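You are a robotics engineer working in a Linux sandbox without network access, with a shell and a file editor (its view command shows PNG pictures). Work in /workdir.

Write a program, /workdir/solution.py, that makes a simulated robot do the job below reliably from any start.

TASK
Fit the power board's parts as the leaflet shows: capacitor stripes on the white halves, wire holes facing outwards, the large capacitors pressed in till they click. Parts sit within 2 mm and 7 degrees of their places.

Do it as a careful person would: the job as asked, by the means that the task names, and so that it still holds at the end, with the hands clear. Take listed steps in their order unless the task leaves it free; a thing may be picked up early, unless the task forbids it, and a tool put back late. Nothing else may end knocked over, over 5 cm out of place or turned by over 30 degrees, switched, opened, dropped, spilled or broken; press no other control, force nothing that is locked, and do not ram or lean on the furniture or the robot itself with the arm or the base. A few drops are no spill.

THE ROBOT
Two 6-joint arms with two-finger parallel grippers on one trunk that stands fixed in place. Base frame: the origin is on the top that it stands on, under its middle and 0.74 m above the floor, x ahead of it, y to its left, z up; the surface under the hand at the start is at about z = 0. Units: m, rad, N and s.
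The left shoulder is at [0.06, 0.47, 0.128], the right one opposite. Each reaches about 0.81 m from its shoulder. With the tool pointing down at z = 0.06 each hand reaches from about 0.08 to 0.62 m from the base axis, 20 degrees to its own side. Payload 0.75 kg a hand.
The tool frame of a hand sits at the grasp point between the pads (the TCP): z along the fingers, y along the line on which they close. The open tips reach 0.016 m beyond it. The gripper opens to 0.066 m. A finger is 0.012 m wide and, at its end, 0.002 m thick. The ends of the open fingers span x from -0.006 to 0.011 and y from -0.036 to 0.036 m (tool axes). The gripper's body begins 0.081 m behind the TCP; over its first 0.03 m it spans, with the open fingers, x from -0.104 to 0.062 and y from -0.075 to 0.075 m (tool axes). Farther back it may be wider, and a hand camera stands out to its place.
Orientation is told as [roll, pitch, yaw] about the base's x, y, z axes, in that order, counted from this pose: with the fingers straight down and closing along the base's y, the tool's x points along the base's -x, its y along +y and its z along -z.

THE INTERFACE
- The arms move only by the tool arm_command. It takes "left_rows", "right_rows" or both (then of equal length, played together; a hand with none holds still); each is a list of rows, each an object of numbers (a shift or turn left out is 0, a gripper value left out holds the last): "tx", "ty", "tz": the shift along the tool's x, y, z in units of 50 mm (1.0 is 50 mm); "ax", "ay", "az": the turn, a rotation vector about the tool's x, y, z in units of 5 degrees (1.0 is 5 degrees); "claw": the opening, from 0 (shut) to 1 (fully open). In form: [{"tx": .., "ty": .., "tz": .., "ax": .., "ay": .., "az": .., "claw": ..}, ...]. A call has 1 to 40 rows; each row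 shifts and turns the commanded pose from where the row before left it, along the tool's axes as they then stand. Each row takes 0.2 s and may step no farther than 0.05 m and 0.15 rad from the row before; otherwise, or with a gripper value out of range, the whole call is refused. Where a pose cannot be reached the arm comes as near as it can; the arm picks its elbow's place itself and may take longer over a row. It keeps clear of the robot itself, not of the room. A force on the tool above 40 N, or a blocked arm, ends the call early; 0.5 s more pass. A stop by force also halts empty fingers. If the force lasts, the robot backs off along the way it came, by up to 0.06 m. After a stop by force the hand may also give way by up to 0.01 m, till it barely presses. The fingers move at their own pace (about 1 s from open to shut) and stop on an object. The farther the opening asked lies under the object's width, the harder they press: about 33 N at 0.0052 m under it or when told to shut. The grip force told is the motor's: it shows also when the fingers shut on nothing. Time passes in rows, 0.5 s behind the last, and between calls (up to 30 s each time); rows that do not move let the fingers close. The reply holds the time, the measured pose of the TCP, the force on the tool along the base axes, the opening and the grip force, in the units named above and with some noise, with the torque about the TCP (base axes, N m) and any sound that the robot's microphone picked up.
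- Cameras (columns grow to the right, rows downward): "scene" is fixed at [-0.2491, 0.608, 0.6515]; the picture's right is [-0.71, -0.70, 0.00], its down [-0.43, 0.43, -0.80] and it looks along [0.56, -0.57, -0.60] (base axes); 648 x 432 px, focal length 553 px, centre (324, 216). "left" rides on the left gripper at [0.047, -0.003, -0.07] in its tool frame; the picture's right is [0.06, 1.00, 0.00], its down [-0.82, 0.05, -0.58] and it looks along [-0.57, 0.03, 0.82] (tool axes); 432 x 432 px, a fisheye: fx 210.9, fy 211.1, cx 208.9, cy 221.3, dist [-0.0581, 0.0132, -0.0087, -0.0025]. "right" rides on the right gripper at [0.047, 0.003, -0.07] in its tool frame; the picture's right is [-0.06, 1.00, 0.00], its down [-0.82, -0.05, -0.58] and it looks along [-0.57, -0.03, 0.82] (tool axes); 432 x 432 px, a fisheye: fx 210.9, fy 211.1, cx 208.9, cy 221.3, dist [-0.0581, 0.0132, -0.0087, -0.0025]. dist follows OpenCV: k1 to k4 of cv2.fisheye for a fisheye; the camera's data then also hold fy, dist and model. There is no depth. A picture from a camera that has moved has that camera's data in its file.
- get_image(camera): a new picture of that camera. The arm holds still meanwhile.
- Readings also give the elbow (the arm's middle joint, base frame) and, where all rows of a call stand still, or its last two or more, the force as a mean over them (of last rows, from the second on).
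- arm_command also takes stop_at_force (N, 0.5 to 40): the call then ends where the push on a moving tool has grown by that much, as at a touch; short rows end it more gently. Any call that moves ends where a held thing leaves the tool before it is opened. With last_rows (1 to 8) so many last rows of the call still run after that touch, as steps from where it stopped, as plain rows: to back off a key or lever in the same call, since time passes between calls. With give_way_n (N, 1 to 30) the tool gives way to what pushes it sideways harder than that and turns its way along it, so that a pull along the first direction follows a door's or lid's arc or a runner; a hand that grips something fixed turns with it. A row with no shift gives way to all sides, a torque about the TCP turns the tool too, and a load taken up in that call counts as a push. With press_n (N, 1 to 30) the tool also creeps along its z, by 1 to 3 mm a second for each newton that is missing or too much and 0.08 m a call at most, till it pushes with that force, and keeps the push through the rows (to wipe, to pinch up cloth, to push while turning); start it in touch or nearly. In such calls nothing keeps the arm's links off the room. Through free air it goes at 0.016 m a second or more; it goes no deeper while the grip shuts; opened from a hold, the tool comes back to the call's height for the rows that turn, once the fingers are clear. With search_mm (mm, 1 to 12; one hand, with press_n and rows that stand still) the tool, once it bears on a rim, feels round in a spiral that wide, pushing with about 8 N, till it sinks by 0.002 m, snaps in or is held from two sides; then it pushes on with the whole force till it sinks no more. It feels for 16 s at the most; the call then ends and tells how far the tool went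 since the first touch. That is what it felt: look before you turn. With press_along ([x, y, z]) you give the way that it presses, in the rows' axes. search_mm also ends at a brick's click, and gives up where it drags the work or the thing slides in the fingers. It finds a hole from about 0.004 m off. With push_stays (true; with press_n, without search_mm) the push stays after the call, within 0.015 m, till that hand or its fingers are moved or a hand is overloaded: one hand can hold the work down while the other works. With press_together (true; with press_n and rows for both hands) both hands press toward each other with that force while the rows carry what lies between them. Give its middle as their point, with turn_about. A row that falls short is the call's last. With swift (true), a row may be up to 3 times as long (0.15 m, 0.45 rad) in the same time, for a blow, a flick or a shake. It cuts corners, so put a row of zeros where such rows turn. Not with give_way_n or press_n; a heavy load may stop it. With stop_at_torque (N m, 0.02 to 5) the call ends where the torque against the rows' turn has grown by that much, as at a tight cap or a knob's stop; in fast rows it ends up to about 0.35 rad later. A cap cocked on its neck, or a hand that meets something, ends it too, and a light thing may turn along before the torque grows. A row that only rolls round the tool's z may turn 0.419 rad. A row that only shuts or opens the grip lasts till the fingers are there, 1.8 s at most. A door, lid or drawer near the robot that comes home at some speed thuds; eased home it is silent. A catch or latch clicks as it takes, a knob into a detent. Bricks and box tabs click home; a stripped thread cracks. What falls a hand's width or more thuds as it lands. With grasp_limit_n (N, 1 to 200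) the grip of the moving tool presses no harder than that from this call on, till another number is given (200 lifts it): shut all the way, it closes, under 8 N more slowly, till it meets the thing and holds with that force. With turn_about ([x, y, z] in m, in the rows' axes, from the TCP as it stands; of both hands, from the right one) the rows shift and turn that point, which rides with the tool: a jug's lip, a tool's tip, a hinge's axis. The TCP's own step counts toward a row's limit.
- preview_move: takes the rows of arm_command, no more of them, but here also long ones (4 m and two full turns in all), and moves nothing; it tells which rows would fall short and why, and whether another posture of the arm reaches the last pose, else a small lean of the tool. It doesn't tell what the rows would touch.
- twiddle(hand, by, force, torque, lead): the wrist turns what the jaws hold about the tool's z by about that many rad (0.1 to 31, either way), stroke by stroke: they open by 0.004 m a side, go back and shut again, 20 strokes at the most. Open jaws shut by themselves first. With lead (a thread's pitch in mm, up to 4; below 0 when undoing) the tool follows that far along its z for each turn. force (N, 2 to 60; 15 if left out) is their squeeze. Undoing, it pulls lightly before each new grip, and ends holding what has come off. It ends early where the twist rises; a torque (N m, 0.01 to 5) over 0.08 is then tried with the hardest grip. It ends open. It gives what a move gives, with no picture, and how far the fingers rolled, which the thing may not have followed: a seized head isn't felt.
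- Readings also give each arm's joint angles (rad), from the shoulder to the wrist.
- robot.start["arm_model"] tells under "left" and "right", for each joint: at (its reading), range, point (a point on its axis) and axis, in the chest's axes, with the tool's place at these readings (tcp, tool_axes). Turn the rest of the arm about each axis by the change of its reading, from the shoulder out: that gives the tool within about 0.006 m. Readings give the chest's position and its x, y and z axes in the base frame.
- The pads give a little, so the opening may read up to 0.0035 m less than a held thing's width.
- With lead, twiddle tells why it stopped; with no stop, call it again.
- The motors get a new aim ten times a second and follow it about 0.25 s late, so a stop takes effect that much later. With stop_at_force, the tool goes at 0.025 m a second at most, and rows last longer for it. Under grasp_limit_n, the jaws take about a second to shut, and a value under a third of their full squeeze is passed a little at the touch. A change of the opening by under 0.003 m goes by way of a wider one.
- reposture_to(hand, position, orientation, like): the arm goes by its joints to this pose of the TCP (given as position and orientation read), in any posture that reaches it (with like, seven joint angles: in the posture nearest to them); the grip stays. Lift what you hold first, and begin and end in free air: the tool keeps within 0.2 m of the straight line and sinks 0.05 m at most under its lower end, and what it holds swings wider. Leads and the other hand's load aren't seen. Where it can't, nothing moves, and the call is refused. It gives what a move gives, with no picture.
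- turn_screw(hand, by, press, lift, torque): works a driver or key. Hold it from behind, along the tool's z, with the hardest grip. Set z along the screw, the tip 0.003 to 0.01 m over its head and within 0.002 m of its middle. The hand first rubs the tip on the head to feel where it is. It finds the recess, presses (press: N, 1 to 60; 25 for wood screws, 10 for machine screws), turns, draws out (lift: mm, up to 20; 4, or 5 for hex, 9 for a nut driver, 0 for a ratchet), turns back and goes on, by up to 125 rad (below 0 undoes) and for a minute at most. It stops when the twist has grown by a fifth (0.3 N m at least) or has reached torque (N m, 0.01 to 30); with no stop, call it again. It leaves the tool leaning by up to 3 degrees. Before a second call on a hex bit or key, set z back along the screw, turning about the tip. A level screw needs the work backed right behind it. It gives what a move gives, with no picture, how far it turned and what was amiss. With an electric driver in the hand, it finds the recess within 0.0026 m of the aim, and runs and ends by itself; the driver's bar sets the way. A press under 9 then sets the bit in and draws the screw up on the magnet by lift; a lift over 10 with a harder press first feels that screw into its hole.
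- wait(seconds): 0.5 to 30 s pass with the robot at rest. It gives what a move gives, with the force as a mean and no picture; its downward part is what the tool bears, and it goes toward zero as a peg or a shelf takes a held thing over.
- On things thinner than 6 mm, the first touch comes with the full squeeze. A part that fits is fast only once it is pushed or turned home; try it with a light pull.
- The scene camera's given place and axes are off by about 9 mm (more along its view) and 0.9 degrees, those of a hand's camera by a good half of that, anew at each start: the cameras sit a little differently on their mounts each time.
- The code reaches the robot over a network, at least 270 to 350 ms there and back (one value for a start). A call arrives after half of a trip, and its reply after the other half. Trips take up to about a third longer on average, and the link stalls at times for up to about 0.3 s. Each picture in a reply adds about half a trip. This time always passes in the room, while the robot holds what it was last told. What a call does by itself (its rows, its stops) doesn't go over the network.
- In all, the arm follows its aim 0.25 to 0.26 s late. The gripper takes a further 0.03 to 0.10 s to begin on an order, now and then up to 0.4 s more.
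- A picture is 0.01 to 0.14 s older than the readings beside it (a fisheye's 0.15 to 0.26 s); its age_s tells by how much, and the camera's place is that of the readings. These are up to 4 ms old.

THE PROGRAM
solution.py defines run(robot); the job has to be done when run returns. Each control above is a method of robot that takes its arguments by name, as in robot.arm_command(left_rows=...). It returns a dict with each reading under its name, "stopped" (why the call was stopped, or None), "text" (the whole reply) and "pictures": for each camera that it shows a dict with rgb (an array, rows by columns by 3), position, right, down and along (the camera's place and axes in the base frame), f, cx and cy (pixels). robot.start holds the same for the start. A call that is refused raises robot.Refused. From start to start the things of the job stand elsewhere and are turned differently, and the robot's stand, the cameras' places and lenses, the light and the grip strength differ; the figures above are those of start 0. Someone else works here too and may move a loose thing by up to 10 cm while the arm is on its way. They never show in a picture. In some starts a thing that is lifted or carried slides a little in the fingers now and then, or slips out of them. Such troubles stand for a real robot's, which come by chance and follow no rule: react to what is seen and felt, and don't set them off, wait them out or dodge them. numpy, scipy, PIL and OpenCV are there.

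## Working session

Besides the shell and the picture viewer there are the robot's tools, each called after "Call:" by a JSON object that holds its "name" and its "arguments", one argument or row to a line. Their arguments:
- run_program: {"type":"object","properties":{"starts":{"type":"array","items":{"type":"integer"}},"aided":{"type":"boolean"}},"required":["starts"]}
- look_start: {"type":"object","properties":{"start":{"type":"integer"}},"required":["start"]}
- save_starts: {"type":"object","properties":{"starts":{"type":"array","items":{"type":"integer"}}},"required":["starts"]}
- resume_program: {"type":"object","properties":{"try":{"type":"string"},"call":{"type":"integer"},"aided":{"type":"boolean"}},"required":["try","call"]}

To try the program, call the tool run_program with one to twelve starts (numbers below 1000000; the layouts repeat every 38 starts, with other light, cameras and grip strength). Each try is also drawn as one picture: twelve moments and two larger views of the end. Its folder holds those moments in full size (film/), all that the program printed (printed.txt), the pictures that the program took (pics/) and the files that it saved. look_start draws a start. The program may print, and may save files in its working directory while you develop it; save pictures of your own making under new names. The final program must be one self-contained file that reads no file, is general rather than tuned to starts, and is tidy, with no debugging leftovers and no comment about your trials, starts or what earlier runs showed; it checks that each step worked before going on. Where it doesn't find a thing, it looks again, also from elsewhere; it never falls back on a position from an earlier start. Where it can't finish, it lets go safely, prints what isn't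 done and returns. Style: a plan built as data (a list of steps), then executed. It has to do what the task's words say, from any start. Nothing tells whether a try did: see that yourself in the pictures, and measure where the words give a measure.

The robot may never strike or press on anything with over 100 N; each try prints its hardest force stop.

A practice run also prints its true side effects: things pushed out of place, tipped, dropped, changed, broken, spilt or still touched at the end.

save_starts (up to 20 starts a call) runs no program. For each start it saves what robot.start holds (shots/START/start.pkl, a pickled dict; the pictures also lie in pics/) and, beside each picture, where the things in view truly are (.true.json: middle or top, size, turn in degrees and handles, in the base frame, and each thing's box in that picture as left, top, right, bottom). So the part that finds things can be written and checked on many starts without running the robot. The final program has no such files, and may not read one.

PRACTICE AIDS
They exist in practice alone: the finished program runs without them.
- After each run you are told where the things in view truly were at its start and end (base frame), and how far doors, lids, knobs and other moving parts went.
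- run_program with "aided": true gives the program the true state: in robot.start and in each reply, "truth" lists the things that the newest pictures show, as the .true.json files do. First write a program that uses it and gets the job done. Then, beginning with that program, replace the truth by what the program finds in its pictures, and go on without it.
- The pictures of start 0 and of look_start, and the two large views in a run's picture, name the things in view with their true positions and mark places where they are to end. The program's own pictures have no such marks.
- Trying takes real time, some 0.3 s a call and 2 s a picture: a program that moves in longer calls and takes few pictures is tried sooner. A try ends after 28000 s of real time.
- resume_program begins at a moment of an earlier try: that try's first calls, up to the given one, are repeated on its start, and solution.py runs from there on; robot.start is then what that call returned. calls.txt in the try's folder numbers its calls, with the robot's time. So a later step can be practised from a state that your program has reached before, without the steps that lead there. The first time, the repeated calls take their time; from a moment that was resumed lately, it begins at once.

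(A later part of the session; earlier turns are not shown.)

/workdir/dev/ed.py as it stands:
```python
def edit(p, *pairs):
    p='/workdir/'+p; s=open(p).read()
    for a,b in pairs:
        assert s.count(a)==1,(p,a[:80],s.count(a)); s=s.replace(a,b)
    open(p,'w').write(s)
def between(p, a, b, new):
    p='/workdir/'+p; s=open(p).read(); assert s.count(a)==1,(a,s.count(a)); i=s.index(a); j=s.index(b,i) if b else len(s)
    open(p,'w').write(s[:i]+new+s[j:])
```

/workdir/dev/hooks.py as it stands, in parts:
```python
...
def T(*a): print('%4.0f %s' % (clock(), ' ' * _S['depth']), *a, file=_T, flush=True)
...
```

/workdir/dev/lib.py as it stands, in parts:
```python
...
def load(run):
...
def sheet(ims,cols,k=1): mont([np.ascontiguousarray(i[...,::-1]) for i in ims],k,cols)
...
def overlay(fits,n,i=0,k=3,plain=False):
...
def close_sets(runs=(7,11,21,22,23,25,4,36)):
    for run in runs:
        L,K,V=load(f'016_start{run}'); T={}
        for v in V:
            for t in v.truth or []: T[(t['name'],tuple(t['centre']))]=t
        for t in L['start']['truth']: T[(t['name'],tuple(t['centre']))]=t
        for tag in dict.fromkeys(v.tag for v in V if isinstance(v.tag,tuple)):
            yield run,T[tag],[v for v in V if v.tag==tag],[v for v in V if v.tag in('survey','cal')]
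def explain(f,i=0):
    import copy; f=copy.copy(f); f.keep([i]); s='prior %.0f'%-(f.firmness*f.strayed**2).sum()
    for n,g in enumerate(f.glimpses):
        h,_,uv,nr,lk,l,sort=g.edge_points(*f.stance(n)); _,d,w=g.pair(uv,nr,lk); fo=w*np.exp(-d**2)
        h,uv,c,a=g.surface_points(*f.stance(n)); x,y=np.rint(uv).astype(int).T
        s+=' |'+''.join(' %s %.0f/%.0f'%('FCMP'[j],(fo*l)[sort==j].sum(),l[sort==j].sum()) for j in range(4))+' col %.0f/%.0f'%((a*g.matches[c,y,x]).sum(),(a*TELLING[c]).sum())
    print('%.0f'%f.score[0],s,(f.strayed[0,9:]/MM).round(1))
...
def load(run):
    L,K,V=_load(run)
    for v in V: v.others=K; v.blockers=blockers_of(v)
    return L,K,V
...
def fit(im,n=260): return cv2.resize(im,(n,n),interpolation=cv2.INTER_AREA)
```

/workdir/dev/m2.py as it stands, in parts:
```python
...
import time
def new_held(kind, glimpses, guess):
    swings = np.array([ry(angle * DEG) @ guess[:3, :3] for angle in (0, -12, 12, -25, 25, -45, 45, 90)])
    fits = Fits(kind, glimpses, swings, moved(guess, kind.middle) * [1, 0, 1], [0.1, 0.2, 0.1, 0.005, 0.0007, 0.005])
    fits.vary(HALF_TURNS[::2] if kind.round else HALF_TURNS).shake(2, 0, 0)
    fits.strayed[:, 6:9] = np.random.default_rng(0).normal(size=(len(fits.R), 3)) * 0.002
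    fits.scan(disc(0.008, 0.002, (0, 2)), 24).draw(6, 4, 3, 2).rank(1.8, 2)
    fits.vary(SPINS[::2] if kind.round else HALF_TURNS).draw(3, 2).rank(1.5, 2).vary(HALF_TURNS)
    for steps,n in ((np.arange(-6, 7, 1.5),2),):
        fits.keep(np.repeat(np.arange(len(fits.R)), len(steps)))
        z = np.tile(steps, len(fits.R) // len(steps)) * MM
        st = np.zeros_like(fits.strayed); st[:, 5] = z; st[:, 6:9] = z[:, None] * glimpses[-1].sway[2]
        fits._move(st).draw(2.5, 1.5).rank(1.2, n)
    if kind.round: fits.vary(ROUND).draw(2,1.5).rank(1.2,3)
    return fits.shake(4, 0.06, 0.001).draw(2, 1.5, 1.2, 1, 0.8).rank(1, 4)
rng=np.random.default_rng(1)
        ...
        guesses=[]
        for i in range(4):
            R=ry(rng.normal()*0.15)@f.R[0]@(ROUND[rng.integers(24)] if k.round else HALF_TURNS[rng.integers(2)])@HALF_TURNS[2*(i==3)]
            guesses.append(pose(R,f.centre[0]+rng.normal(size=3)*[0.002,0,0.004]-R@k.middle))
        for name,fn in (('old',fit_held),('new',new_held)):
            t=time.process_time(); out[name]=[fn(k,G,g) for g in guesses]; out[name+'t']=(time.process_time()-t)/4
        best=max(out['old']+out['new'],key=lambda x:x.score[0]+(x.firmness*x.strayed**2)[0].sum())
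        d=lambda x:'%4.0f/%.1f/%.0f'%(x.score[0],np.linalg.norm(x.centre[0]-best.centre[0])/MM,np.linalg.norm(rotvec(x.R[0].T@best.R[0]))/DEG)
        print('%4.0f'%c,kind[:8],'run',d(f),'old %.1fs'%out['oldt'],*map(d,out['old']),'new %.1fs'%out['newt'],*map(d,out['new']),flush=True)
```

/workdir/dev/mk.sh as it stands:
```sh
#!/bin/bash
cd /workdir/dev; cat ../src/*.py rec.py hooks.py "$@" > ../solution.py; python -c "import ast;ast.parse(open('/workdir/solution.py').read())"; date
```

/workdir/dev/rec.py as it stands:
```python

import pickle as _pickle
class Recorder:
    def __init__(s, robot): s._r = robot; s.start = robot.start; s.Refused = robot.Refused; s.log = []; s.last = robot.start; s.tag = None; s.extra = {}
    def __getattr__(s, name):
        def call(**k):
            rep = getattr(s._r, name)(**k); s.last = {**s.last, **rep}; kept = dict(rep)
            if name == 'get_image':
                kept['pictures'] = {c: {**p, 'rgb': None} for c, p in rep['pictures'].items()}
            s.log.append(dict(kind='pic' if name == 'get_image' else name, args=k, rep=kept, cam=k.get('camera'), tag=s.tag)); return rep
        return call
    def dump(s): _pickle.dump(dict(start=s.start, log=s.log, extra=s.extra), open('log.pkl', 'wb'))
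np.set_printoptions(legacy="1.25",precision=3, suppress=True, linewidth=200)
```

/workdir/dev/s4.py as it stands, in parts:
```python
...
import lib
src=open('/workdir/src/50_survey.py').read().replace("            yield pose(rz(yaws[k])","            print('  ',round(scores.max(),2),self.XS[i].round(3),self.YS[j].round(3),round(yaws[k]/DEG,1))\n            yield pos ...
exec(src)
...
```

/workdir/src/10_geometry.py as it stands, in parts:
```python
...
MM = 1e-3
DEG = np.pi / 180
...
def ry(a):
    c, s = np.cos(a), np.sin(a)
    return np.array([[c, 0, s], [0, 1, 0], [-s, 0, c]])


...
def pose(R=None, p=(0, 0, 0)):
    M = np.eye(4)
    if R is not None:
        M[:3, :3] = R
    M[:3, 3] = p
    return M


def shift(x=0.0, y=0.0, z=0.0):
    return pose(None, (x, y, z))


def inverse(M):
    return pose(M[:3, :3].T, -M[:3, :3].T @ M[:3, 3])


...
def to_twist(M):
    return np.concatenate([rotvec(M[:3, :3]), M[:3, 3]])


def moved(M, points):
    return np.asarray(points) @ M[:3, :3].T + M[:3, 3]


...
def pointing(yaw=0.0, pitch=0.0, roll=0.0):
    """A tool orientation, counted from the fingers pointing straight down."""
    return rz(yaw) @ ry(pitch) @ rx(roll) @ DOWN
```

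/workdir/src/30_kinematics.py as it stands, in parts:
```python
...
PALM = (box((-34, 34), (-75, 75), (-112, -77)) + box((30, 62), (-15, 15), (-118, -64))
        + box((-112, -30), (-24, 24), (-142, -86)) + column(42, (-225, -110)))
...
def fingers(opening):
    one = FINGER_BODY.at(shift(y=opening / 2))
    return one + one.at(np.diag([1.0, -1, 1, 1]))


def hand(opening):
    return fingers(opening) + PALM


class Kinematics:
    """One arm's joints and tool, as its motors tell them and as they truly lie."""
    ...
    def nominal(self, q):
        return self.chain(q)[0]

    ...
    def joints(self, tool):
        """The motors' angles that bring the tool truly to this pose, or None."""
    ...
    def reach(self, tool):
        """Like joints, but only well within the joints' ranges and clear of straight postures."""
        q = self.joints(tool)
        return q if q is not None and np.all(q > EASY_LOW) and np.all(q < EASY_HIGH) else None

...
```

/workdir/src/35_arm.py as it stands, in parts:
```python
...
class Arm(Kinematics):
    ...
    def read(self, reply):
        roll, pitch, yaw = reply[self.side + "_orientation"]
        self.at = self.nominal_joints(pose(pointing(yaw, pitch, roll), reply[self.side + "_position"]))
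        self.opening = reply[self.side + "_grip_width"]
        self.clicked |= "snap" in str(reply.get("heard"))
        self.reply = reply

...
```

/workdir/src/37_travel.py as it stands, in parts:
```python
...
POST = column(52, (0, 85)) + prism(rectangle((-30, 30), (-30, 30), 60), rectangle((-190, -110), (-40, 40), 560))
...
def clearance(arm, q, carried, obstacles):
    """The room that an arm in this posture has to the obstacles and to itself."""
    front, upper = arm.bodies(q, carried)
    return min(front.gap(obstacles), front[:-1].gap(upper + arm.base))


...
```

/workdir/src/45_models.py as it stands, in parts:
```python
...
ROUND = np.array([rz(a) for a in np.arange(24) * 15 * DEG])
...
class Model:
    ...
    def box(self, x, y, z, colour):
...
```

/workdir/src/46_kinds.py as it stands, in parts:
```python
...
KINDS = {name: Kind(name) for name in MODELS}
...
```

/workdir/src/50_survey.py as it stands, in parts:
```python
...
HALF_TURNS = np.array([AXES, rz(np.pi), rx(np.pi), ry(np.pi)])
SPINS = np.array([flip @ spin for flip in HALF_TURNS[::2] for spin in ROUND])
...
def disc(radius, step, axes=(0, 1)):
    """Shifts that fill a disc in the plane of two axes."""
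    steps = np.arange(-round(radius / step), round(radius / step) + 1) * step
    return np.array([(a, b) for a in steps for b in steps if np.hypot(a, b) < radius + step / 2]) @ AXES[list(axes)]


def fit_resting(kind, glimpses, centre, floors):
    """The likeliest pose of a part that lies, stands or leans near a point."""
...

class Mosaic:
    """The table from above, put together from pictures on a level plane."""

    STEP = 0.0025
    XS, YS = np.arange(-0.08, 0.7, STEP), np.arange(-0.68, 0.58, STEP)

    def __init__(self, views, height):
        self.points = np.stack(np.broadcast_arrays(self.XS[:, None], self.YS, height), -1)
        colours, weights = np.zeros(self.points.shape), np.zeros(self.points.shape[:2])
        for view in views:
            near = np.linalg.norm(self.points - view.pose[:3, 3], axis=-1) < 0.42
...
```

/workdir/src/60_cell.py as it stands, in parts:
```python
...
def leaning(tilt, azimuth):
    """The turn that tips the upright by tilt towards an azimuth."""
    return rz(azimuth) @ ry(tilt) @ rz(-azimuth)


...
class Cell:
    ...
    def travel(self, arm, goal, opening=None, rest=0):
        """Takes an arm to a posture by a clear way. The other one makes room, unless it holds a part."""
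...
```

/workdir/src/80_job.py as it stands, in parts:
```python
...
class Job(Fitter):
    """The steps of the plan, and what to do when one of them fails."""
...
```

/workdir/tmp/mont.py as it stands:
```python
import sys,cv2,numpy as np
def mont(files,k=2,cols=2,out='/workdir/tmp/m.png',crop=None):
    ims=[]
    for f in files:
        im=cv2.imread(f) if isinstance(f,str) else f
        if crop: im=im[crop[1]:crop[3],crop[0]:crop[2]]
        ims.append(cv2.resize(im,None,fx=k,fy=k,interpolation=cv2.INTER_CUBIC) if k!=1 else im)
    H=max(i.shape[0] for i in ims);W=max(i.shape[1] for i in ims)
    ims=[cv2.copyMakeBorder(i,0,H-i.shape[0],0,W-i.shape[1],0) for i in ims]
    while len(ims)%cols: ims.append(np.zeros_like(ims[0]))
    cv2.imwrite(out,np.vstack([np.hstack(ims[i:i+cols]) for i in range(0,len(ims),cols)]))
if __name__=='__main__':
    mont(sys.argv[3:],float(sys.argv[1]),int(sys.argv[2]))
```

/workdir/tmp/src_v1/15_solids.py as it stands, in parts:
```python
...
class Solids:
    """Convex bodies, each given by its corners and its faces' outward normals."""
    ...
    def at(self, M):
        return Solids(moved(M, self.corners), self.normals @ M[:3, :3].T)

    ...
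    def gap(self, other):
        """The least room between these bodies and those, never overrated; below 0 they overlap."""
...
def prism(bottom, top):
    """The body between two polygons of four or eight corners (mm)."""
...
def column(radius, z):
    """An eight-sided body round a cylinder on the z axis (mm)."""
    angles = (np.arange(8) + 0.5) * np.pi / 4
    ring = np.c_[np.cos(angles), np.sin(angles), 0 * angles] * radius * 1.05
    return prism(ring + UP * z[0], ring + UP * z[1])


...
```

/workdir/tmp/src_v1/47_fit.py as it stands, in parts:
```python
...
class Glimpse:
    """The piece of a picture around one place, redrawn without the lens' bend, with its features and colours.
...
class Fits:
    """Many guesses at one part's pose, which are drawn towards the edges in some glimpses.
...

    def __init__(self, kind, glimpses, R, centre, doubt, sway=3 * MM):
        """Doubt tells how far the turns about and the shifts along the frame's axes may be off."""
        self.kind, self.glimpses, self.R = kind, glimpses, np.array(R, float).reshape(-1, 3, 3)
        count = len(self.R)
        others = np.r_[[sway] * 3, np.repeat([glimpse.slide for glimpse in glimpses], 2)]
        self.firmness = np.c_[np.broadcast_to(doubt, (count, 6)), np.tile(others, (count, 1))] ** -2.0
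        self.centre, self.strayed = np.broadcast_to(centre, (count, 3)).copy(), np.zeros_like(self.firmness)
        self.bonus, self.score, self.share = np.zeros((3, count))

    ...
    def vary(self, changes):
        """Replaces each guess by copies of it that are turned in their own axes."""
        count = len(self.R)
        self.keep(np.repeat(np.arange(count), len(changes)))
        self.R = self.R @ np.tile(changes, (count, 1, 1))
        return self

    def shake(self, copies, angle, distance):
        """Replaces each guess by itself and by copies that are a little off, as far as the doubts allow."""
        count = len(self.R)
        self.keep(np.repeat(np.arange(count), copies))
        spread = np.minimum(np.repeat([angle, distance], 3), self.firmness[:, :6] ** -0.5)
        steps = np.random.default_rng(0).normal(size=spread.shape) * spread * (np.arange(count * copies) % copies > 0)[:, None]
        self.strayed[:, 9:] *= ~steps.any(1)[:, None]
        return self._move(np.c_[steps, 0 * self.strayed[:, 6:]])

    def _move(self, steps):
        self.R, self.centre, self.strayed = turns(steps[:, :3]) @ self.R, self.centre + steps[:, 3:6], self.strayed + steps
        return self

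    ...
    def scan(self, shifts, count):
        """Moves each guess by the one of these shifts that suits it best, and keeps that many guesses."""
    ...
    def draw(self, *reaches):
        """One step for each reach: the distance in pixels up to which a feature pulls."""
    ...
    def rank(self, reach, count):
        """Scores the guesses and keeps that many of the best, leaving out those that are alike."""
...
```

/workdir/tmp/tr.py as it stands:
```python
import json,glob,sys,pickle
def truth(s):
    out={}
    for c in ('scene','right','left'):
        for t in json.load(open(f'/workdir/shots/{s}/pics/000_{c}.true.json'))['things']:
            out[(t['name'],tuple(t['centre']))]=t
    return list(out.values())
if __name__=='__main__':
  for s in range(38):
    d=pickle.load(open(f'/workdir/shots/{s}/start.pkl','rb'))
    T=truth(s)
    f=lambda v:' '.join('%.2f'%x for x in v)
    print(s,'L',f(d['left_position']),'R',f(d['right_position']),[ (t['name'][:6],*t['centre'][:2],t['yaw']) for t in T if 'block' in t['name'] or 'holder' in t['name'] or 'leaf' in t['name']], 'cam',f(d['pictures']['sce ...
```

```bash
cd /workdir/dev; cat > p4.py <<'E'
from ed import *
edit('src/47_fit.py',
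('''        """Replaces each guess by itself and by copies that are a little off, as far as the doubts allow."""
''','''        """Replaces each guess by itself and by copies that are a little off, as far as the doubts allow.

        Swayed cameras go along with the shift in z, since they can't tell it from their own.
        """
'''),
('np.minimum(np.repeat([angle, distance], 3), self.firmness[:, :6] ** -0.5)','np.minimum(np.r_[[angle] * 3, np.ones(3) * distance], self.firmness[:, :6] ** -0.5)'),
('return self._move(np.c_[steps, 0 * self.strayed[:, 6:]])','return self._move(np.c_[steps, steps[:, 5:] * self.glimpses[-1].sway[2], 0 * self.strayed[:, 9:]])'),
('sway=3 * MM','sway=2 * MM'))
E
python p4.py; python - <<'E'
s=open('m2.py').read()
a=s.index('def new_held'); b=s.index('rng=')
s=s[:a]+'''def new_held(kind, glimpses, guess):
    swings = np.array([ry(angle * DEG) @ guess[:3, :3] for angle in (0, -12, 12, -25, 25, -45, 45, 90)])
    fits = Fits(kind, glimpses, swings, moved(guess, kind.middle) * [1, 0, 1], [0.1, 0.2, 0.1, 0.005, 0.0007, 0.006])
    fits.vary(HALF_TURNS[::2] if kind.round else HALF_TURNS).shake(2, 0, 0)
    fits.strayed[:, 6:9] = np.random.default_rng(0).normal(size=(len(fits.R), 3)) * 0.0015
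    fits.scan(disc(0.008, 0.002, (0, 2)), 24).draw(6, 4, 3, 2).rank(1.8, 2)
    for ways in (SPINS[::2], ROUND) if kind.round else (HALF_TURNS, HALF_TURNS[:2]):
        fits.vary(ways).draw(4, 3, 2).rank(1.5, 3).shake(14, 0.07, (0.001, 0.001, 0.0035)).draw(5, 3, 2, 1.5).rank(1.2, 2)
    return fits.shake(8, 0.04, (0.0005, 0.0005, 0.0015)).draw(3, 2, 1.5, 1.2, 1, 0.8).rank(1, 4)
'''+s[b:]
s=s.replace("(('old',fit_held),('new',new_held))","(('new',new_held),)").replace("out['old']+out['new']","out['new']").replace("'old %.1fs'%out['oldt'],*map(d,out['old']),","").replace('range(4)','range(8)').replace('/4','/8').replace('i==3','i%4==3')
open('m2.py','w').write(s)
E
python m2.py 022_start0 > ../tmp/a.txt & python m2.py 022_start4; wait; cat ../tmp/a.txt
```

```text
 249 film cap run 1898/0.1/180 new 0.7s 1909/0.0/0 1909/0.0/180 1909/0.0/180 1909/0.0/0 1908/0.0/0 1908/0.0/0 1909/0.0/0 1908/0.0/0
 598 large ca run 2264/1.6/1 new 0.9s 2585/0.0/0 2584/0.0/0 2577/0.0/0 2585/0.0/0 2577/0.0/0 2585/0.0/0 2582/0.0/0 2585/0.0/0
 684 large ca run 2403/0.6/1 new 1.0s 2789/0.0/0 2790/0.0/0 2778/0.0/0 2790/0.0/0 2784/0.1/0 2790/0.0/0 2788/0.0/0 2790/0.0/0
 815 large ca run 2072/0.9/180 new 1.1s 2365/0.0/0 2357/0.0/0 2363/0.0/0 2359/0.0/0 2364/0.0/0 2356/0.0/0 2364/0.0/0 2356/0.0/0
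 880 large ca run 2373/1.8/2 new 1.1s 2729/0.0/0 2719/0.0/0 2729/0.0/0 2729/0.0/0 2726/0.0/0 2730/0.0/0 2719/0.0/0 2727/0.0/0
 938 large ca run 2520/1.8/1 new 1.3s 2818/0.0/0 2815/0.0/0 2811/0.0/0 2815/0.0/0 2809/0.0/0 2814/0.0/0 2815/0.0/0 2815/0.0/0
 319 screw te run 1400/0.2/0 new 0.6s 1402/0.0/0 1402/0.0/0 1403/0.0/0 1405/0.0/0 1402/0.0/0 1402/0.0/0 1402/0.0/0 1402/0.0/0
 412 large ca run 2414/2.3/2 new 0.9s 2785/0.0/0 2788/0.0/0 2784/0.0/0 2786/0.0/0 2778/0.0/0 2786/0.0/0 2785/0.0/0 2786/0.0/0
 545 large ca run 2475/1.1/2 new 0.9s 2769/0.0/0 2768/0.0/0 2767/0.0/0 2768/0.0/0 2767/0.0/0 2757/0.0/0 2767/0.0/0 2768/0.0/0
 686 large ca run 2578/1.5/1 new 1.0s 2757/0.0/0 2755/0.0/0 2753/0.0/0 2754/0.0/0 2747/0.0/0 2754/0.0/0 2753/0.0/0 2754/0.0/0
 786 large ca run 2692/1.7/1 new 1.0s 2909/0.0/0 2913/0.0/0 2913/0.0/0 2914/0.0/0 2901/0.0/0 2913/0.0/0 2913/0.0/0 2912/0.0/0
 841 large ca run 2537/0.6/1 new 1.2s 2836/0.0/0 2845/0.0/0 2835/0.0/0 2844/0.0/0 2837/0.0/0 2845/0.0/0 2844/0.0/0 2847/0.0/0
 899 large ca run 2523/1.8/1 new 1.2s 2828/0.0/0 2828/0.0/0 2821/0.0/0 2827/0.0/0 2820/0.0/0 2828/0.0/0 2828/0.0/0 2828/0.0/0
1006 large ca run 2839/2.1/2 new 1.2s 3120/0.0/0 3108/0.0/0 3120/0.0/0 3120/0.0/0 3114/0.0/0 3120/0.0/0 3119/0.0/0 3115/0.0/0
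```

```bash
cd /workdir/dev; python - <<'E'
from ed import *
s=open('m2.py').read(); body=s[s.index('    swings = '):s.index('rng=')]
between('src/50_survey.py','    swings = np.array([ry(angle','\n\nclass Mosaic',body)
E
cat k2.py | head -30; python k2.py 022_start0 left 225 243; python k2.py 022_start0 left 295 304;  python k2.py 022_start0 left 378 388
```

```text
from lib import *
run,side,t0,t1=sys.argv[1],sys.argv[2],float(sys.argv[3]),float(sys.argv[4])
L=pickle.load(open(f'/workdir/runs/{run}/log.pkl','rb')); K=Kinematics(side,L['start']); K.set_errors(L['extra']['errors'][side]); aim=None; clock=0
for i,e in enumerate(L['log']):
    r=e['rep']; clock=r.get('clock',clock)
    if e['kind']=='pic':
        if t0<=clock<=t1: print('    pic',e['cam'],i+1)
        continue
    ro,pi,ya=r[side+'_orientation']; at=pose(pointing(ya,pi,ro),r[side+'_position']); a=e['args']; rows=a.get(side+'_rows')
    if e['kind']=='reposture_to' and a['hand']==side:
        ro,pi,ya=a['orientation']; aim=pose(pointing(ya,pi,ro),a['position'])
    elif rows:
        for w in rows: aim=aim@from_twist(np.array([w.get(k,0) for k in ('ax','ay','az','tx','ty','tz')])*np.repeat([5*DEG,0.05],3))
        if r['stopped']: aim=at
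    else: continue
    if t0<=clock<=t1:
        q=K.nominal_joints(at); qa=K.nominal_joints(aim); T=K.tool(q)
        print('%.1f'%clock,i+1,e['kind'][:3],len(rows or []),(T[:3,3]/MM).round(1),'dq',((qa-q)*1000).round().astype(int),'F',np.round(r[side+'_contact_force']).astype(int),'M',np.round(r[side+'_wrist_torque'],2),'w%.1f'%(r[side+'_grip_width']/MM),'STOP' if r['stopped'] else '')
225.0 96 arm 1 [422.  254.2  35.2] dq [ 0 -9 -1  4 -9  0] F [-4  2  4] M [ 0.53 -0.01  0.09] w22.0 
227.2 97 arm 7 [429.2 258.4  34. ] dq [-32  19   1 -21   7  14] F [-2 -6 15] M [ 0.36 -0.51  0.02] w26.0 
230.7 98 arm 13 [410.9 252.2  34.2] dq [ 23  15  20  14   8 -13] F [ 5  0 16] M [-0.36  0.15  0.  ] w25.0 
232.9 99 arm 7 [419.  256.   37.3] dq [-2  7 -7  5  3 -3] F [-5  2  7] M [ 0.24 -0.15  0.05] w22.2 
234.6 100 arm 4 [419.3 256.3  38.7] dq [ -1 -36 -13  10  -1  -1] F [ 0 -1 -8] M [ 0.13 -0.16  0.06] w22.0 
    pic left 101
237.2 102 arm 6 [418.4 257.4  47.7] dq [  1 -39 -16   3  -3  -1] F [ 1 -1 -8] M [ 0.09 -0.14  0.11] w22.0 
    pic left 103
239.2 104 arm 3 [418.9 257.   37.6] dq [  7  -3   7   4 -24  -3] F [-4  5  9] M [ 0.07  0.31 -0.05] w22.0 
241.4 105 arm 7 [435.7 267.1  42.3] dq [15 -5 -4  7 -4  4] F [-9  5 10] M [-0.39  0.49 -0.15] w7.0 
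242.4 106 arm 13 [436.9 267.9  45.3] dq [0 0 0 0 0 0] F [-5  0  0] M [ 0.07 -0.1   0.05] w0.0 STOP
296.8 131 arm 7 [424.6 240.2  32.8] dq [ 14  23 -13   9 -17 -51] F [-8  6 20] M [ 0.18 -0.34  0.23] w13.0 
300.4 132 arm 13 [409.3 261.8  35.2] dq [ 2 -3 17 -7  5 13] F [ 8 -5  8] M [-0.08 -0.05 -0.04] w11.2 
302.6 133 arm 7 [419.1 250.3  37.7] dq [ 4  7 -8  0  2 -2] F [-5  4 10] M [-0.01 -0.09  0.05] w11.2 
378.3 172 arm 1 [208.  179.4  40.4] dq [  3   0 -15   0  -8  -2] F [-3  6  1] M [-0.04 -0.1  -0.02] w23.5 
380.6 173 arm 7 [219.5 186.4  39.6] dq [-33  15   5 -24   1   6] F [-3 -9 14] M [ 0.23 -0.4   0.07] w25.3 
384.0 174 arm 13 [193.2 175.4  34.5] dq [29  6 -8 11 -7  3] F [5 7 6] M [-0.09 -0.1  -0.03] w23.5 
386.2 175 arm 7 [205.2 184.5  42.8] dq [ -2  -9  -1   6 -18  -6] F [-1  2  8] M [ 0.4   0.11 -0.05] w23.5 
```

```bash
cd /workdir; cut -c1-170 runs/015_start29/printed.txt | head -40; grep -n -i -A8 "relay\|small" runs/015_start5/printed.txt | cut -c1-170 | head -40
```

```text
again -0.03899999999999998
screw terminal [0.21 0.24] -21.0 0.001
   grasped z19 t 0 [('6', 0)] F -0.6 T0.11 0.0218 
   stroke 0 z22 t 28 [('6', 0)] F 7.4 T0.19 0.0218 
   stroke 1 z19 t 28 [('7', 1)] F -6.2 T0.25 0.0221 
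   stroke 2 z25 t 30 [('6', 0)] F 5.6 T0.16 0.0218 
   stroke 3 z24 t 29 [('6', 0)] F -1.7 T0.11 0.0218 
   stroke 4 z26 t 30 [('6', 0)] F 0.2 T0.14 0.0218 
   stroke 5 z29 t 30 [('6', 0)] F -1.7 T0.12 0.0218 
   lifted z37 t 1 [('6', 0)] F -3.8 T0.16 0.0218 
transformer [0.31 0.38] 0.0 -0.005
   grasped z23 t 0 [('6', 0)] F 5.9 T0.16 0.0403 
   stroke 0 z32 t 29 [('6', 0)] F 19.1 T0.19 0.0403 
   stroke 1 z31 t 28 [('6', 0)] F 15.0 T0.66 0.0406 
   stroke 2 z32 t 32 [('6', 0)] F 10.1 T0.23 0.0406 
   stroke 3 z31 t 28 [('6', 0)] F 2.1 T0.26 0.0406 
   stroke 4 z32 t 32 [('6', 0)] F 0.7 T0.20 0.0406 
   stroke 5 z34 t 28 [('6', 0)] F -2.3 T0.12 0.0406 
   lifted z44 t 2 [('6', 0)] F -5.0 T0.16 0.0406 
1:small capacitor [0.25 0.32] 20.0 0.003
2-   grasped z23 t 0 [('6', 0)] F 3.4 T0.18 0.0145 
3-   stroke 0 z25 t 16 [('7', 1)] F -1.9 T0.77 0.0174 
4-   stroke 1 z23 t 12 [('6', 0)] F 5.1 T0.62 0.0186 
5-   stroke 2 z27 t 14 [('8', 1)] F -2.2 T0.63 0.018 
6-   stroke 3 z25 t 12 [('7', 1)] F -0.3 T0.64 0.0186 
7-   stroke 4 z28 t 13 [('9', 1)] F -2.5 T0.59 0.0183 
8-   stroke 5 z24 t 4 [('6', 0)] F 11.6 T0.36 0.0188 
9-   lifted z33 t 1 [('12', 2)] F -9.1 T0.08 0.0142 
10:power relay [ 0.32 -0.23] -127.0 0.004
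11-  hold None
12-   grasped z23 t 1 [('6', 0)] F 16.2 T1.05 0.0119 
13-   stroke 0 z31 t 20 [('12', 13)] F 9.3 T0.69 0.0139 
14-   stroke 1 z30 t 26 [('15', 18)] F 4.5 T0.47 0.0128 
15-   stroke 2 z29 t 29 [('8', 4)] F -3.3 T0.13 0.0119 
16-   stroke 3 z31 t 31 [('6', 0)] F -0.4 T0.16 0.0119 
17-   stroke 4 z33 t 29 [('6', 0)] F -1.2 T0.14 0.0119 
18-   stroke 5 z33 t 31 [('6', 0)] F 0.5 T0.15 0.0119 
```

```bash
cd /workdir/dev; python - <<'E'
from lib import *
P=[(s,t['name'][:8],*np.round(np.array(t['centre'])/MM).astype(int).tolist()) for s in range(38) for t in truth(s) if t['name'] in KINDS]
print(len(P)); print(sorted(P,key=lambda p:-p[3])[:14]); print(sorted(P,key=lambda p:p[3])[:6]); print(sorted(P,key=lambda p:-p[2])[:8]); print(sorted(P,key=lambda p:p[2])[:8])
print(sorted(P,key=lambda p:np.hypot(p[2]-60,abs(p[3])-470))[:10]); print(sorted(P,key=lambda p:np.hypot(p[2],p[3]))[:6])
import collections
D=collections.defaultdict(list)
for s in range(38):
    for t in truth(s):
        if t['name'] not in KINDS: D[t['name']].append(t['centre']+t['size'])
for k,v in D.items(): v=np.array(v)/MM; print(k,len(v),v.min(0)[:3].round(),v.max(0)[:3].round(),v[0,3:].round())
E
```

```text
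527
[(20, 'large ca', 250, 541, 13), (13, 'screw te', 316, 514, 6), (20, 'choke', 417, 506, 14), (12, 'screw te', 408, 505, 6), (29, 'large ca', 293, 487, 13), (35, 'power re', 472, 487, 16), (26, 'large ca', 439, 486, 13), (33, 'large ca', 412, 475, 13), (12, 'large ca', 239, 473, 13), (32, 'film cap', 413, 465, 6), (37, 'film cap', 299, 465, 6), (13, 'choke', 266, 459, 14), (1, 'screw te', 214, 451, 6), (32, 'screw te', 273, 451, 6)]
[(24, 'heat sin', 481, -330, 7), (36, 'small ca', 224, -328, 12), (27, 'buzzer', 436, -324, 10), (17, 'small ca', 383, -319, 8), (34, 'power re', 126, -298, 21), (17, 'heat sin', 464, -296, 7)]
[(5, 'large ca', 618, 249, 13), (31, 'small ca', 594, 232, 8), (2, 'large ca', 592, 302, 13), (23, 'power re', 580, 255, 16), (8, 'power re', 537, 239, 16), (25, 'small ca', 532, 342, 8), (25, 'power re', 530, -284, 16), (10, 'small ca', 527, -270, 8)]
[(32, 'transfor', -25, 292, 17), (36, 'small ca', -7, 98, 8), (4, 'screw te', 0, 168, 6), (13, 'transfor', 25, 309, 17), (8, 'small ca', 26, 207, 8), (9, 'screw te', 26, 274, 6), (12, 'screw te', 26, 104, 6), (36, 'choke', 30, 145, 14)]
[(27, 'power re', 66, 353, 16), (24, 'screw te', 107, 352, 6), (30, 'large ca', 130, 364, 13), (36, 'screw te', 65, 341, 6), (15, 'power re', 78, 336, 16), (26, 'power re', 174, 391, 16), (8, 'screw te', 128, 348, 6), (35, 'screw te', 111, 338, 6), (31, 'choke', 160, 364, 14), (33, 'transfor', 96, 326, 17)]
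[(32, 'screw te', 81, 12, 6), (36, 'power re', 75, 33, 16), (32, 'buzzer', 73, -53, 10), (17, 'power re', 90, 14, 16), (3, 'transfor', 94, 26, 17), (36, 'small ca', -7, 98, 8)]
power board holder 24 [225. -70.  14.] [275.  80.  14.] [240. 144.  28.]
wide parts block 12 [282. 207.   6.] [333. 282.   6.] [205. 245.  12.]
clock module 14 [ 359. -461.   17.] [ 409. -361.   17.] [24. 14. 18.]
leaflet 8 [ 539. -510.  133.] [603.  14. 133.] [420. 193. 265.]
control knob 9 [ 351. -387.   22.] [ 351. -387.   22.] [22. 22. 16.]
narrow parts block 11 [ 228. -216.    6.] [ 325. -118.    6.] [ 60. 230.  12.]
blade fuse 3 [ 359. -413.   17.] [ 409. -363.   17.] [19.  5. 19.]
```

```bash
cd /workdir/dev; cat > j3.py <<'E'

def main(r):
    job = Job(r); arm = job.arms[0]; rng = np.random.default_rng(int(r.start['left_position'][0] * 1e4))
    job.travel(arm, arm.joints(pose(pointing(), (0.27, 0.3, 0.2))), rest=2)
    out = []
    while len(out) < 220:
        a = rng.uniform(-1.7, -0.3); d = rng.uniform(0.1, 0.22)
        R = leaning(rng.uniform(0, 50) * DEG, rng.uniform(0, 6.3)) @ pointing(rng.uniform(0, 6.3))
        tool = pose(R, (0.06 + d * np.cos(a), 0.47 + d * np.sin(a), rng.uniform(0.02, 0.07)))
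        far = shift(0.07 * np.cos(a), 0.07 * np.sin(a), 0.02) @ tool
        q, qf = arm.reach(tool), arm.reach(far)
        if q is None or qf is None: continue
        c = clearance(arm, q, hand(0.066), Solids() + POST)
        if not -0.005 < c < 0.05: continue
        rows, before = [], arm.nominal(arm.aim)
        for after in [arm.nominal(arm.aim + (qf - arm.aim) * t) for t in (0.25, 0.5, 0.75, 1)] + [tool]:
            step = to_twist(inverse(before) @ after) / np.repeat([5 * DEG, 0.05], 3); before = after
            rows.append(dict(zip(("ax", "ay", "az", "tx", "ty", "tz"), step.tolist())))
        try: rep = r.preview_move(left_rows=rows)
        except r.Refused as e: T('refused', e); continue
        out.append((q, c, rep['text']))
        if len(out) < 12: T('%.0f' % (c / MM), list(rep), rep['text'][:400])
    r.extra['out'] = out
E
bash mk.sh j3.py
```

```text
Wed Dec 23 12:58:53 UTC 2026
```

Call:
{"name": "run_program", "arguments": {
  "starts": [27],
  "aided": true
}}

```text
start 27: the program ran to its end; ended at 75 s after 223 calls; force stops 0; side effects: none; picture: runs/023_start27/film.png
truly, at the start (base frame, m): buzzer middle [0.436, -0.324, 0.01], turned 155.0 degrees; film capacitor middle [0.102, 0.038, 0.006], turned 150.0 degrees; screw terminal middle [0.354, 0.005, 0.006], turned -87.0 degrees; screw terminal middle [0.362, 0.372, 0.006], turned 105.0 degrees; choke middle [0.387, 0.008, 0.014], turned -169.0 degrees; small capacitor middle [0.195, -0.202, 0.011], turned -118.0 degrees; small capacitor middle [0.353, -0.036, 0.008], turned 5.0 degrees; power relay middle [0.33, -0.163, 0.016], turned 162.0 degrees; power relay middle [0.066, 0.353, 0.016], turned 124.0 degrees; power relay middle [0.109, -0.099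, 0.016], turned 6.0 degrees; transformer middle [0.153, 0.206, 0.023], turned -118.0 degrees; heat sink middle [0.127, -0.275, 0.007], turned -32.0 degrees; large capacitor middle [0.275, 0.421, 0.013], turned 9.0 degrees; large capacitor middle [0.194, 0.399, 0.013], turned -158.0 degrees; clock module middle [0.359, -0.461, 0.017], turned -90.0 degrees; blade fuse middle [0.359, -0.413, 0.017], turned -90.0 degrees
truly, at the end (base frame, m): buzzer middle [0.436, -0.324, 0.01], turned 155.0 degrees; film capacitor middle [0.102, 0.038, 0.006], turned 150.0 degrees; screw terminal middle [0.354, 0.005, 0.006], turned -87.0 degrees; screw terminal middle [0.362, 0.372, 0.006], turned 105.0 degrees; choke middle [0.387, 0.008, 0.014], turned -169.0 degrees; small capacitor middle [0.195, -0.202, 0.011], turned -118.0 degrees; small capacitor middle [0.353, -0.036, 0.008], turned 5.0 degrees; power relay middle [0.33, -0.163, 0.016], turned 162.0 degrees; power relay middle [0.066, 0.353, 0.016], turned 124.0 degrees; power relay middle [0.109, -0.099, 0.016], turned 6.0 degrees; transformer middle [0.153, 0.206, 0.023], turned -118.0 degrees; heat sink middle [0.127, -0.275, 0.007], turned -32.0 degrees; large capacitor middle [0.275, 0.421, 0.013], turned 9.0 degrees; large capacitor middle [0.194, 0.399, 0.013], turned -158.0 degrees; wide parts block middle [0.282, 0.208, 0.006], turned -90.0 degrees; clock module middle [0.359, -0.461, 0.017], turned -90.0 degrees
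```

```bash
cd /workdir/dev; cut -c1-450 ../runs/023_start27/trace.txt | head -30; python - <<'E'
from lib import *
import re,collections
L=pickle.load(open('/workdir/runs/023_start27/log.pkl','rb')); out=L['extra']['out']
print(collections.Counter(re.sub(r'[-\d.]+','#',t)[:260] for q,c,t in out).most_common(8))
E
```

```text
   4  1 ['stopped', 'text', 'every row is in reach', 'truth', 'pictures'] every row is in reach
   4  20 ['stopped', 'text', 'left hand would fall short', 'truth', 'pictures'] left hand would fall short: row 5 (row 5: the arm would meet the robot's body; short by 0.012 m and 0.0 rad; no clear posture reaches the last pose from here)
   4  10 ['stopped', 'text', 'left hand would fall short', 'truth', 'pictures'] left hand would fall short: row 5 (row 5: the arm would meet the robot's body; short by 0.012 m and 0.0 rad; no clear posture reaches the last pose from here)
   4  -3 ['stopped', 'text', 'left hand would fall short', 'truth', 'pictures'] left hand would fall short: row 5 (row 5: the arm would meet the robot's body; short by 0.012 m and 0.0 rad; no clear posture reaches the last pose from here; it does with the tool turned by [0.262, 0.017, -0.017] rad about the base axes)
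   4  -2 ['stopped', 'text', 'left hand would fall short', 'truth', 'pictures'] left hand would fall short: row 5 (row 5: the arm would meet the robot's body; short by 0.033 m and 0.0 rad; no clear posture reaches the last pose from here)
   4  29 ['stopped', 'text', 'left hand would fall short', 'truth', 'pictures'] left hand would fall short: row 5 (row 5: the arm would meet the robot's body; short by 0.009 m and 0.0 rad; no clear posture reaches the last pose from here; it does with the tool turned by [0.227, -0.087, 0.122] rad about the base axes)
   4  38 ['stopped', 'text', 'every row is in reach', 'truth', 'pictures'] every row is in reach
   4  36 ['stopped', 'text', 'every row is in reach', 'truth', 'pictures'] every row is in reach
   4  31 ['stopped', 'text', 'left hand would fall short', 'truth', 'pictures'] left hand would fall short: row 5 (row 5: the arm would meet the robot's body; short by 0.006 m and 0.0 rad; no clear posture reaches the last pose from here; it does with the tool turned by [-0.244, 0.07, -0.052] rad about the base axes)
   4  49 ['stopped', 'text', 'every row is in reach', 'truth', 'pictures'] every row is in reach
   4  27 ['stopped', 'text', 'every row is in reach', 'truth', 'pictures'] every row is in reach
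   4  end cpu 2
[('every row is in reach', 136), ("left hand would fall short: row # (row #: the arm would meet the robot's body; short by # m and # rad; no clear posture reaches the last pose from here; it does with the tool turned by [#, #, #] rad about the base axes)", 43), ("left hand would fall short: row # (row #: the arm would meet the robot's body; short by # m and # rad; no clear posture reaches the last pose from here)", 41)]
```

```bash
cd /workdir/dev; cat > m5.py <<'E'
from lib import *
import re
L=pickle.load(open('/workdir/runs/023_start27/log.pkl','rb')); out=L['extra']['out']; K=Kinematics('left',L['start'])
y=np.array(['short' in t for q,c,t in out]); T=np.array([K.nominal(q) for q,c,t in out]); Q=np.array([q for q,c,t in out]); C=np.array([c for q,c,t in out])/MM
print('blocked',y.sum(),'my clearance of blocked',np.sort(C[y])[::-6].round(),'free',np.sort(C[~y])[:40:3].round())
def sep(d):
    o=np.argsort(d); err=np.cumsum(~y[o])+(y.sum()-np.cumsum(y[o])); i=err.argmin(); return err[i],d[o][i]
res=[]
S=K.shoulder
for x,yy,z in itertools.product(range(-100,70,20),(0,35,70),range(-220,21,20)):
    for z0,z1 in ((0,0.128),(0,0.06),(0,0),(0.128,0.128),(0,0.2),(0,0.5)):
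        d=np.full(len(T),9.)
        for s in (1,-1):
            p=T[:,:3,:3]@np.array([x,s*yy,z])*MM+T[:,:3,3]; d=np.minimum(d,np.linalg.norm(np.c_[p[:,:2]-S[:2],p[:,2]-p[:,2].clip(z0,z1)],axis=1))
        res.append((*sep(d),x,yy,z,z0,z1,d))
res.sort(key=lambda r:r[0])
for r in res[:8]: print(r[:7])
# greedy union
cover=np.zeros(len(y),bool)
for k in range(5):
    best=max(res,key=lambda r:((r[7]<r[7][~y].min())&~cover).sum()); th=best[7][~y].min(); cover|=best[7]<th; print(best[2:7],round(th,3),cover.sum(),'of',y.sum())
for i in np.nonzero(y&~cover)[0]: print(Q[i].round(2),C[i].round())
E
python m5.py
```

```text
blocked 84 my clearance of blocked [31. 25. 20. 17. 14. 12. 10.  8.  6.  4.  4. -1. -2. -3.] free [-3. -1.  3.  4.  6.  9. 12. 12. 14. 17. 18. 18. 18. 20.]
(np.int64(21), np.float64(0.14930617006314775), 0, 35, -60, 0, 0.06)
(np.int64(24), np.float64(0.16238671501518634), 0, 35, -40, 0, 0)
(np.int64(25), np.float64(0.15122613880870459), 0, 35, -80, 0, 0.06)
(np.int64(26), np.float64(0.17395830888030756), 0, 35, -60, 0, 0)
(np.int64(27), np.float64(0.13903534926463815), 0, 35, -40, 0, 0.06)
(np.int64(27), np.float64(0.14870348081877655), 0, 35, -20, 0, 0)
(np.int64(31), np.float64(0.17194372357895069), -20, 35, -60, 0, 0)
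(np.int64(31), np.float64(0.1832264071289418), 0, 35, -80, 0, 0)
(0, 35, -60, 0, 0.06) 0.137 49 of 84
(-20, 0, -120, 0, 0) 0.212 60 of 84
(0, 35, -20, 0, 0.128) 0.123 68 of 84
(40, 70, -60, 0, 0.06) 0.102 73 of 84
(20, 0, -100, 0, 0) 0.178 76 of 84
[0.39 0.11 2.46 0.4  1.36 0.34] 10.0
[ 0.95 -0.06  2.54 -0.23  1.14 -2.04] 19.0
[ 1.42 -0.47  2.62 -0.14  1.15 -0.44] 22.0
[ 0.54  0.07  2.41 -0.1   1.42  0.08] 19.0
[ 1.33 -0.6   2.74 -0.26  1.01  0.78] 6.0
[ 0.94  0.17  2.42  0.17  1.38 -0.96] 20.0
[ 0.46 -0.38  2.67  0.09  0.86 -2.1 ] 18.0
[ 0.94 -0.31  2.6  -0.16  1.07  2.61] 21.0
```

```bash
cd /workdir/dev; cat >> m5.py <<'E'
print()
H={'hand':hand(0.066),'fingers':fingers(0.066),'palm':PALM}
res=[]
for nm,h in H.items():
    B=[h.at(t) for t in T]
    for shape in ('box','col'):
        for r in (70,85,100):
            for top in (20,40,60,80,100,130,160):
                for extra in (0,1):
                    b=(box((-r,r),(-r,r),(0,top)) if shape=='box' else column(r,(0,top)))
                    if extra: b=b+column(60,(0,158))
                    b=b.at(shift(*S[:2])); d=np.array([x.gap(b) for x in B]); res.append((*sep(d),nm,shape,r,top,extra,d[y].max(),(d[~y]<d[y].max()).sum()))
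res.sort(key=lambda r:r[0])
for r in res[:10]: print(*[round(float(x),3) if not isinstance(x,str) else x for x in r])
E
python m5.py | tail -10
```

```text
20.0 0.008 fingers box 85.0 80.0 0.0 0.06 131.0
20.0 0.008 fingers box 85.0 80.0 1.0 0.06 131.0
21.0 -0.007 hand box 100.0 80.0 0.0 0.004 47.0
21.0 -0.007 hand box 100.0 80.0 1.0 0.004 47.0
22.0 0.023 hand box 70.0 60.0 0.0 0.034 41.0
22.0 0.023 fingers box 70.0 60.0 0.0 0.06 117.0
22.0 0.023 fingers box 70.0 60.0 1.0 0.06 117.0
22.0 0.023 fingers box 70.0 80.0 0.0 0.06 118.0
22.0 0.023 fingers box 70.0 80.0 1.0 0.06 118.0
23.0 0.033 hand box 70.0 40.0 0.0 0.04 44.0
```

```bash
cd /workdir/dev; python - <<'E'
s=open('m5.py').read(); s=s[:s.index('res=[]')]+'''
S=K.shoulder; res=[]; h=hand(0.066); B=[h.at(t) for t in T]
def ring(r,z,ph=0.5): a=(np.arange(8)+ph)*np.pi/4; return np.c_[np.cos(a)*r*1.08,np.sin(a)*r*1.08,0*a+z]
for r0 in (95,102,110):
    for z0 in (10,25):
        for r1 in (50,60,70,80):
            for top in (60,80,100):
                b=(prism(ring(r0,z0),ring(r1,top))+prism(ring(r0,0),ring(r0,z0))+column(45,(0,150))).at(shift(*S[:2])); d=np.array([x.gap(b) for x in B]); res.append((*sep(d),r0,z0,r1,top,d[y].max(),(d[~y]<d[y].max()).sum(),d))
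res.sort(key=lambda r:r[0])
for r in res[:6]: print(*[round(float(x),3) for x in r[:-1]])
d=res[0][-1]
for i in np.nonzero(y!=(d<=res[0][1]))[0]:
    v=S-T[i,:3,3]; print(y[i],round(d[i]/MM),'base in tool',(T[i,:3,:3].T@(v*[1,1,0]+[0,0,0.05-T[i,2,3]])/MM).round(),'az',round(np.arctan2(-v[1],-v[0])/DEG),Q[i].round(1), re.findall(r'short by ([\\d.]+)',out[i][2]))
'''
exec(s)
E
```

```text
blocked 84 my clearance of blocked [31. 25. 20. 17. 14. 12. 10.  8.  6.  4.  4. -1. -2. -3.] free [-3. -1.  3.  4.  6.  9. 12. 12. 14. 17. 18. 18. 18. 20.]
21.0 0.019 95.0 25.0 60.0 100.0 0.03 56.0
21.0 0.019 95.0 25.0 70.0 80.0 0.029 54.0
21.0 0.012 102.0 25.0 80.0 80.0 0.024 56.0
21.0 0.016 110.0 10.0 80.0 80.0 0.025 55.0
22.0 0.019 95.0 25.0 80.0 60.0 0.029 47.0
22.0 0.019 102.0 10.0 60.0 100.0 0.032 62.0
True 22 base in tool [173. -11. -79.] az -33 [-0.3 -0.   2.7  0.9  1.1 -1.4] ['0.006']
False 16 base in tool [-162.  -70.  -18.] az -34 [ 0.6 -0.4  2.7 -0.   0.8 -2.7] []
False 15 base in tool [143.  -4. -12.] az -53 [ 1.1 -0.4  2.7 -0.2  0.9  0.2] []
False 15 base in tool [133. -27.  18.] az -58 [ 1.4 -0.2  2.6 -0.3  1.1  0.3] []
True 24 base in tool [120. 116. -18.] az -62 [ 0.9 -0.6  2.7  0.2  0.9  0.4] ['0.003']
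False 9 base in tool [117.  14.  15.] az -94 [ 2.  -0.3  2.7 -0.2  1.1  0.6] []
False 5 base in tool [ 68. 107.  59.] az -93 [1.2 0.2 2.4 0.3 1.4 0.4] []
False 15 base in tool [-170.  -74.  -29.] az -20 [ 0.7 -0.5  2.7 -0.5  0.9 -2.1] []
True 25 base in tool [ -27. -159.   -6.] az -86 [ 1.4 -0.4  2.7  0.1  0.9 -1.9] ['0.007']
True 23 base in tool [  93. -154.  -60.] az -51 [ 0.1 -0.2  2.7  0.8  1.1 -2.3] ['0.008']
True 19 base in tool [-114.  -90.   27.] az -38 [ 0.9 -0.1  2.5 -0.2  1.1 -2. ] ['0.004']
True 21 base in tool [104. -90.  30.] az -71 [ 1.4 -0.5  2.6 -0.1  1.2 -0.4] ['0.006']
True 24 base in tool [  94. -150.  -51.] az -18 [ 1.  -0.3  2.7 -0.7  1.   0.1] ['0.01']
True 22 base in tool [ 97. 139.  -4.] az -41 [ 0.7 -0.4  2.6 -0.   0.9  1. ] ['0.005']
True 19 base in tool [  29. -135.   50.] az -40 [ 0.6 -0.2  2.5  0.   1.2 -1.4] ['0.013']
True 20 base in tool [ -67. -157.  -18.] az -31 [ 0.5 -0.4  2.7  0.1  0.9 -2.1] ['0.011']
False 13 base in tool [121.  13.  33.] az -34 [ 0.8 -0.3  2.6 -0.1  1.2  0.4] []
True 30 base in tool [  10. -181. -114.] az -42 [ 1.  -0.4  2.8 -0.8  0.5 -0.6] ['0.014']
True 24 base in tool [ 81. 154. -12.] az -48 [ 0.8 -0.4  2.7 -0.   0.9  1.1] ['0.005']
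False 15 base in tool [-177.   59.  -25.] az -46 [ 1.4 -0.1  2.6 -0.7  1.1 -2.5] []
True 26 base in tool [-117.   96.   -3.] az -51 [0.2 0.  2.6 0.5 1.2 1.6] ['0.012']
```

```bash
cd /workdir/dev; cat g6.py | head -40; cat dry.py | head -60
```

```text
from lib import *
import lib; lib.KK=float(sys.argv[1])
for run in (25,7,11,21,22,23,4,36):
    L,K,V=load(f'016_start{run}'); V=[v for v in V if v.tag=='cal']; arms=list(K.values()); B=L['extra']['board']
    C=Calibration(arms,B); n=[]; res=[]
    for v in V:
        v.pose=v.arm.camera(v.joints); cam,info,k=register_board(v,inverse(C.board)@v.pose,0.014); n.append(int(k)); C.add(v,0.014)
        f=hole_candidates(v,cam,3,(95,60)); d=cKDTree(f).query(HOLES)[0]; res.append(np.median(d[d<0.0007])/MM if k else 9)
    e=[np.linalg.norm(moved(fb@inverse(C.board)@a.camera(q),moved(fb,[0,0,0]))-moved(fb,[0,0,0]))/MM for a,q,fb,_ in C.sightings]
    print(run,n,'res %.2f'%np.median(res),'cost %.1f'%C.fit.cost,'board miss %.2f %.2f'%(np.mean(e),np.max(e)),C.board[:2,3])
import sys,pickle,runpy,os
sys.path.insert(0,'/workdir/tmp'); os.chdir('/tmp')
from tr import truth
class R:
    def __init__(s,n): s.start=pickle.load(open(f'/workdir/shots/{n}/start.pkl','rb')); s.n=0; s.start['truth']=truth(n); s.rows=0
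    def __getattr__(s,k):
        def f(**a): s.n+=1; s.rows+=len(a.get('left_rows',a.get('right_rows',[]))); return dict(s.start)
        return f
for n in sys.argv[1:]:
    r=R(n)
    runpy.run_path('/workdir/solution.py')['run'](r)
    print(n,r.n,r.rows)
```

```bash
cd /workdir/dev; grep -n "heat sink" ../runs/022_start4/trace.txt | cut -c1-150; cat > m6.py <<'E'
from lib import *
ims=[]
for run,t,close,far in close_sets():
    if t['name']=='heat sink':
        c=np.array(t['centre']); G=[Glimpse(v,c,0.046,MM) for v in close]; f=fit_resting(KINDS['heat sink'],G,c,[0.0,0.012] if c[2]>0.02 else [0.0]); print(run,t['tilt'],f.share[0].round(2),end=' '); explain(f)
        if len(ims)<16:
          for n in (0,1):
            for p in (True,False): im=overlay(f,n,plain=p,k=4); h=len(im)//5; ims.append(fit(im[h:-h,h:-h],380))
sheet(ims,4)
E
python m6.py
```

```text
5: 172  wedged film capacitor [246. 324.  21.] t1 foot 5.7 large capacitor [376. 330.  32.] t1 foot 6.0 heat sink [ 277. -236.   31.] t0 foot 5.9
20: 289  == fit the heat sink at (72, 42) mm of the board cpu 70
21: 300  examined heat sink 0.28 -> heat sink [ 277. -236.   31.] t0 foot 6.5 0.35 true [ 274. -236.   28.] t0
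28: 344  examined heat sink 0.35 -> heat sink [ 263. -242.   31.] t0 foot 6.3 0.32 true [ 260. -242.   28.] t0
35: 398  examined heat sink 0.32 -> None None
36: 409  examined heat sink 0.15 -> buzzer [215.  34.   9.] t90 foot -0.2 0.29 true [460.  12.  10.] t0
38: 422  SEARCH heat sink [ 0.275 -0.243  0.037]
39: 463  examined heat sink 0.45 -> None None
40: 475  examined heat sink 0.40 -> None None
41: 487  examined heat sink 0.24 -> heat sink [ 261. -264.   31.] t180 foot 12.2 0.33 true [ 257. -264.   28.] t0
48: 520   SEARCH heat sink [ 0.145 -0.136  0.026]
7 90 0.46 859 prior -3 | F 112/282 C 237/537 M 0/0 P 35/37 col 2174/2369 | F 202/454 C 275/571 M 0/0 P 32/37 col 2161/2261 [-0.1  0.6 -0.5 -0.9]
11 90 0.39 671 prior -2 | F 42/164 C 256/624 M 0/0 P 19/36 col 1943/2160 | F 141/324 C 237/559 M 0/0 P 32/36 col 2091/2139 [-0.2 -0.  -0.4 -0.1]
21 90 0.21 350 prior -3 | F 29/280 C 203/517 M 0/0 P 9/34 col 1675/1973 | F 64/341 C 229/564 M 0/0 P 7/34 col 1535/1897 [ 0.8 -0.5 -0.3  0. ]
22 90 0.54 939 prior -1 | F 98/225 C 347/594 M 0/0 P 13/35 col 2078/2307 | F 263/428 C 365/543 M 0/0 P 3/19 col 2097/2185 [-0.1 -0.1 -0.5 -0.2]
23 90 0.35 595 prior -2 | F 88/232 C 341/628 M 0/0 P 4/33 col 1869/2121 | F 123/326 C 254/560 M 0/0 P 4/30 col 1683/2011 [-0.7 -0.2  0.6 -0.9]
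25 44 0.33 745 prior -1 | F 67/492 C 406/806 M 16/31 P 12/33 col 3126/3350 | F 166/514 C 304/639 M 0/0 P 0/0 col 1899/2062 [ 0.2 -0.3  0.3  0.6]
4 0 0.34 521 prior -1 | F 67/174 C 255/511 M 0/0 P 0/0 col 1068/1415 | F 75/283 C 335/768 M 0/0 P 1/5 col 2442/2567 [-0.3 -0.  -0.   0.1]
36 90 0.38 666 prior -2 | F 82/224 C 330/587 M 0/0 P 0/37 col 1748/2318 | F 195/426 C 299/563 M 0/0 P 0/14 col 1838/2215 [-0.  -0.4  0.4 -1. ]
```

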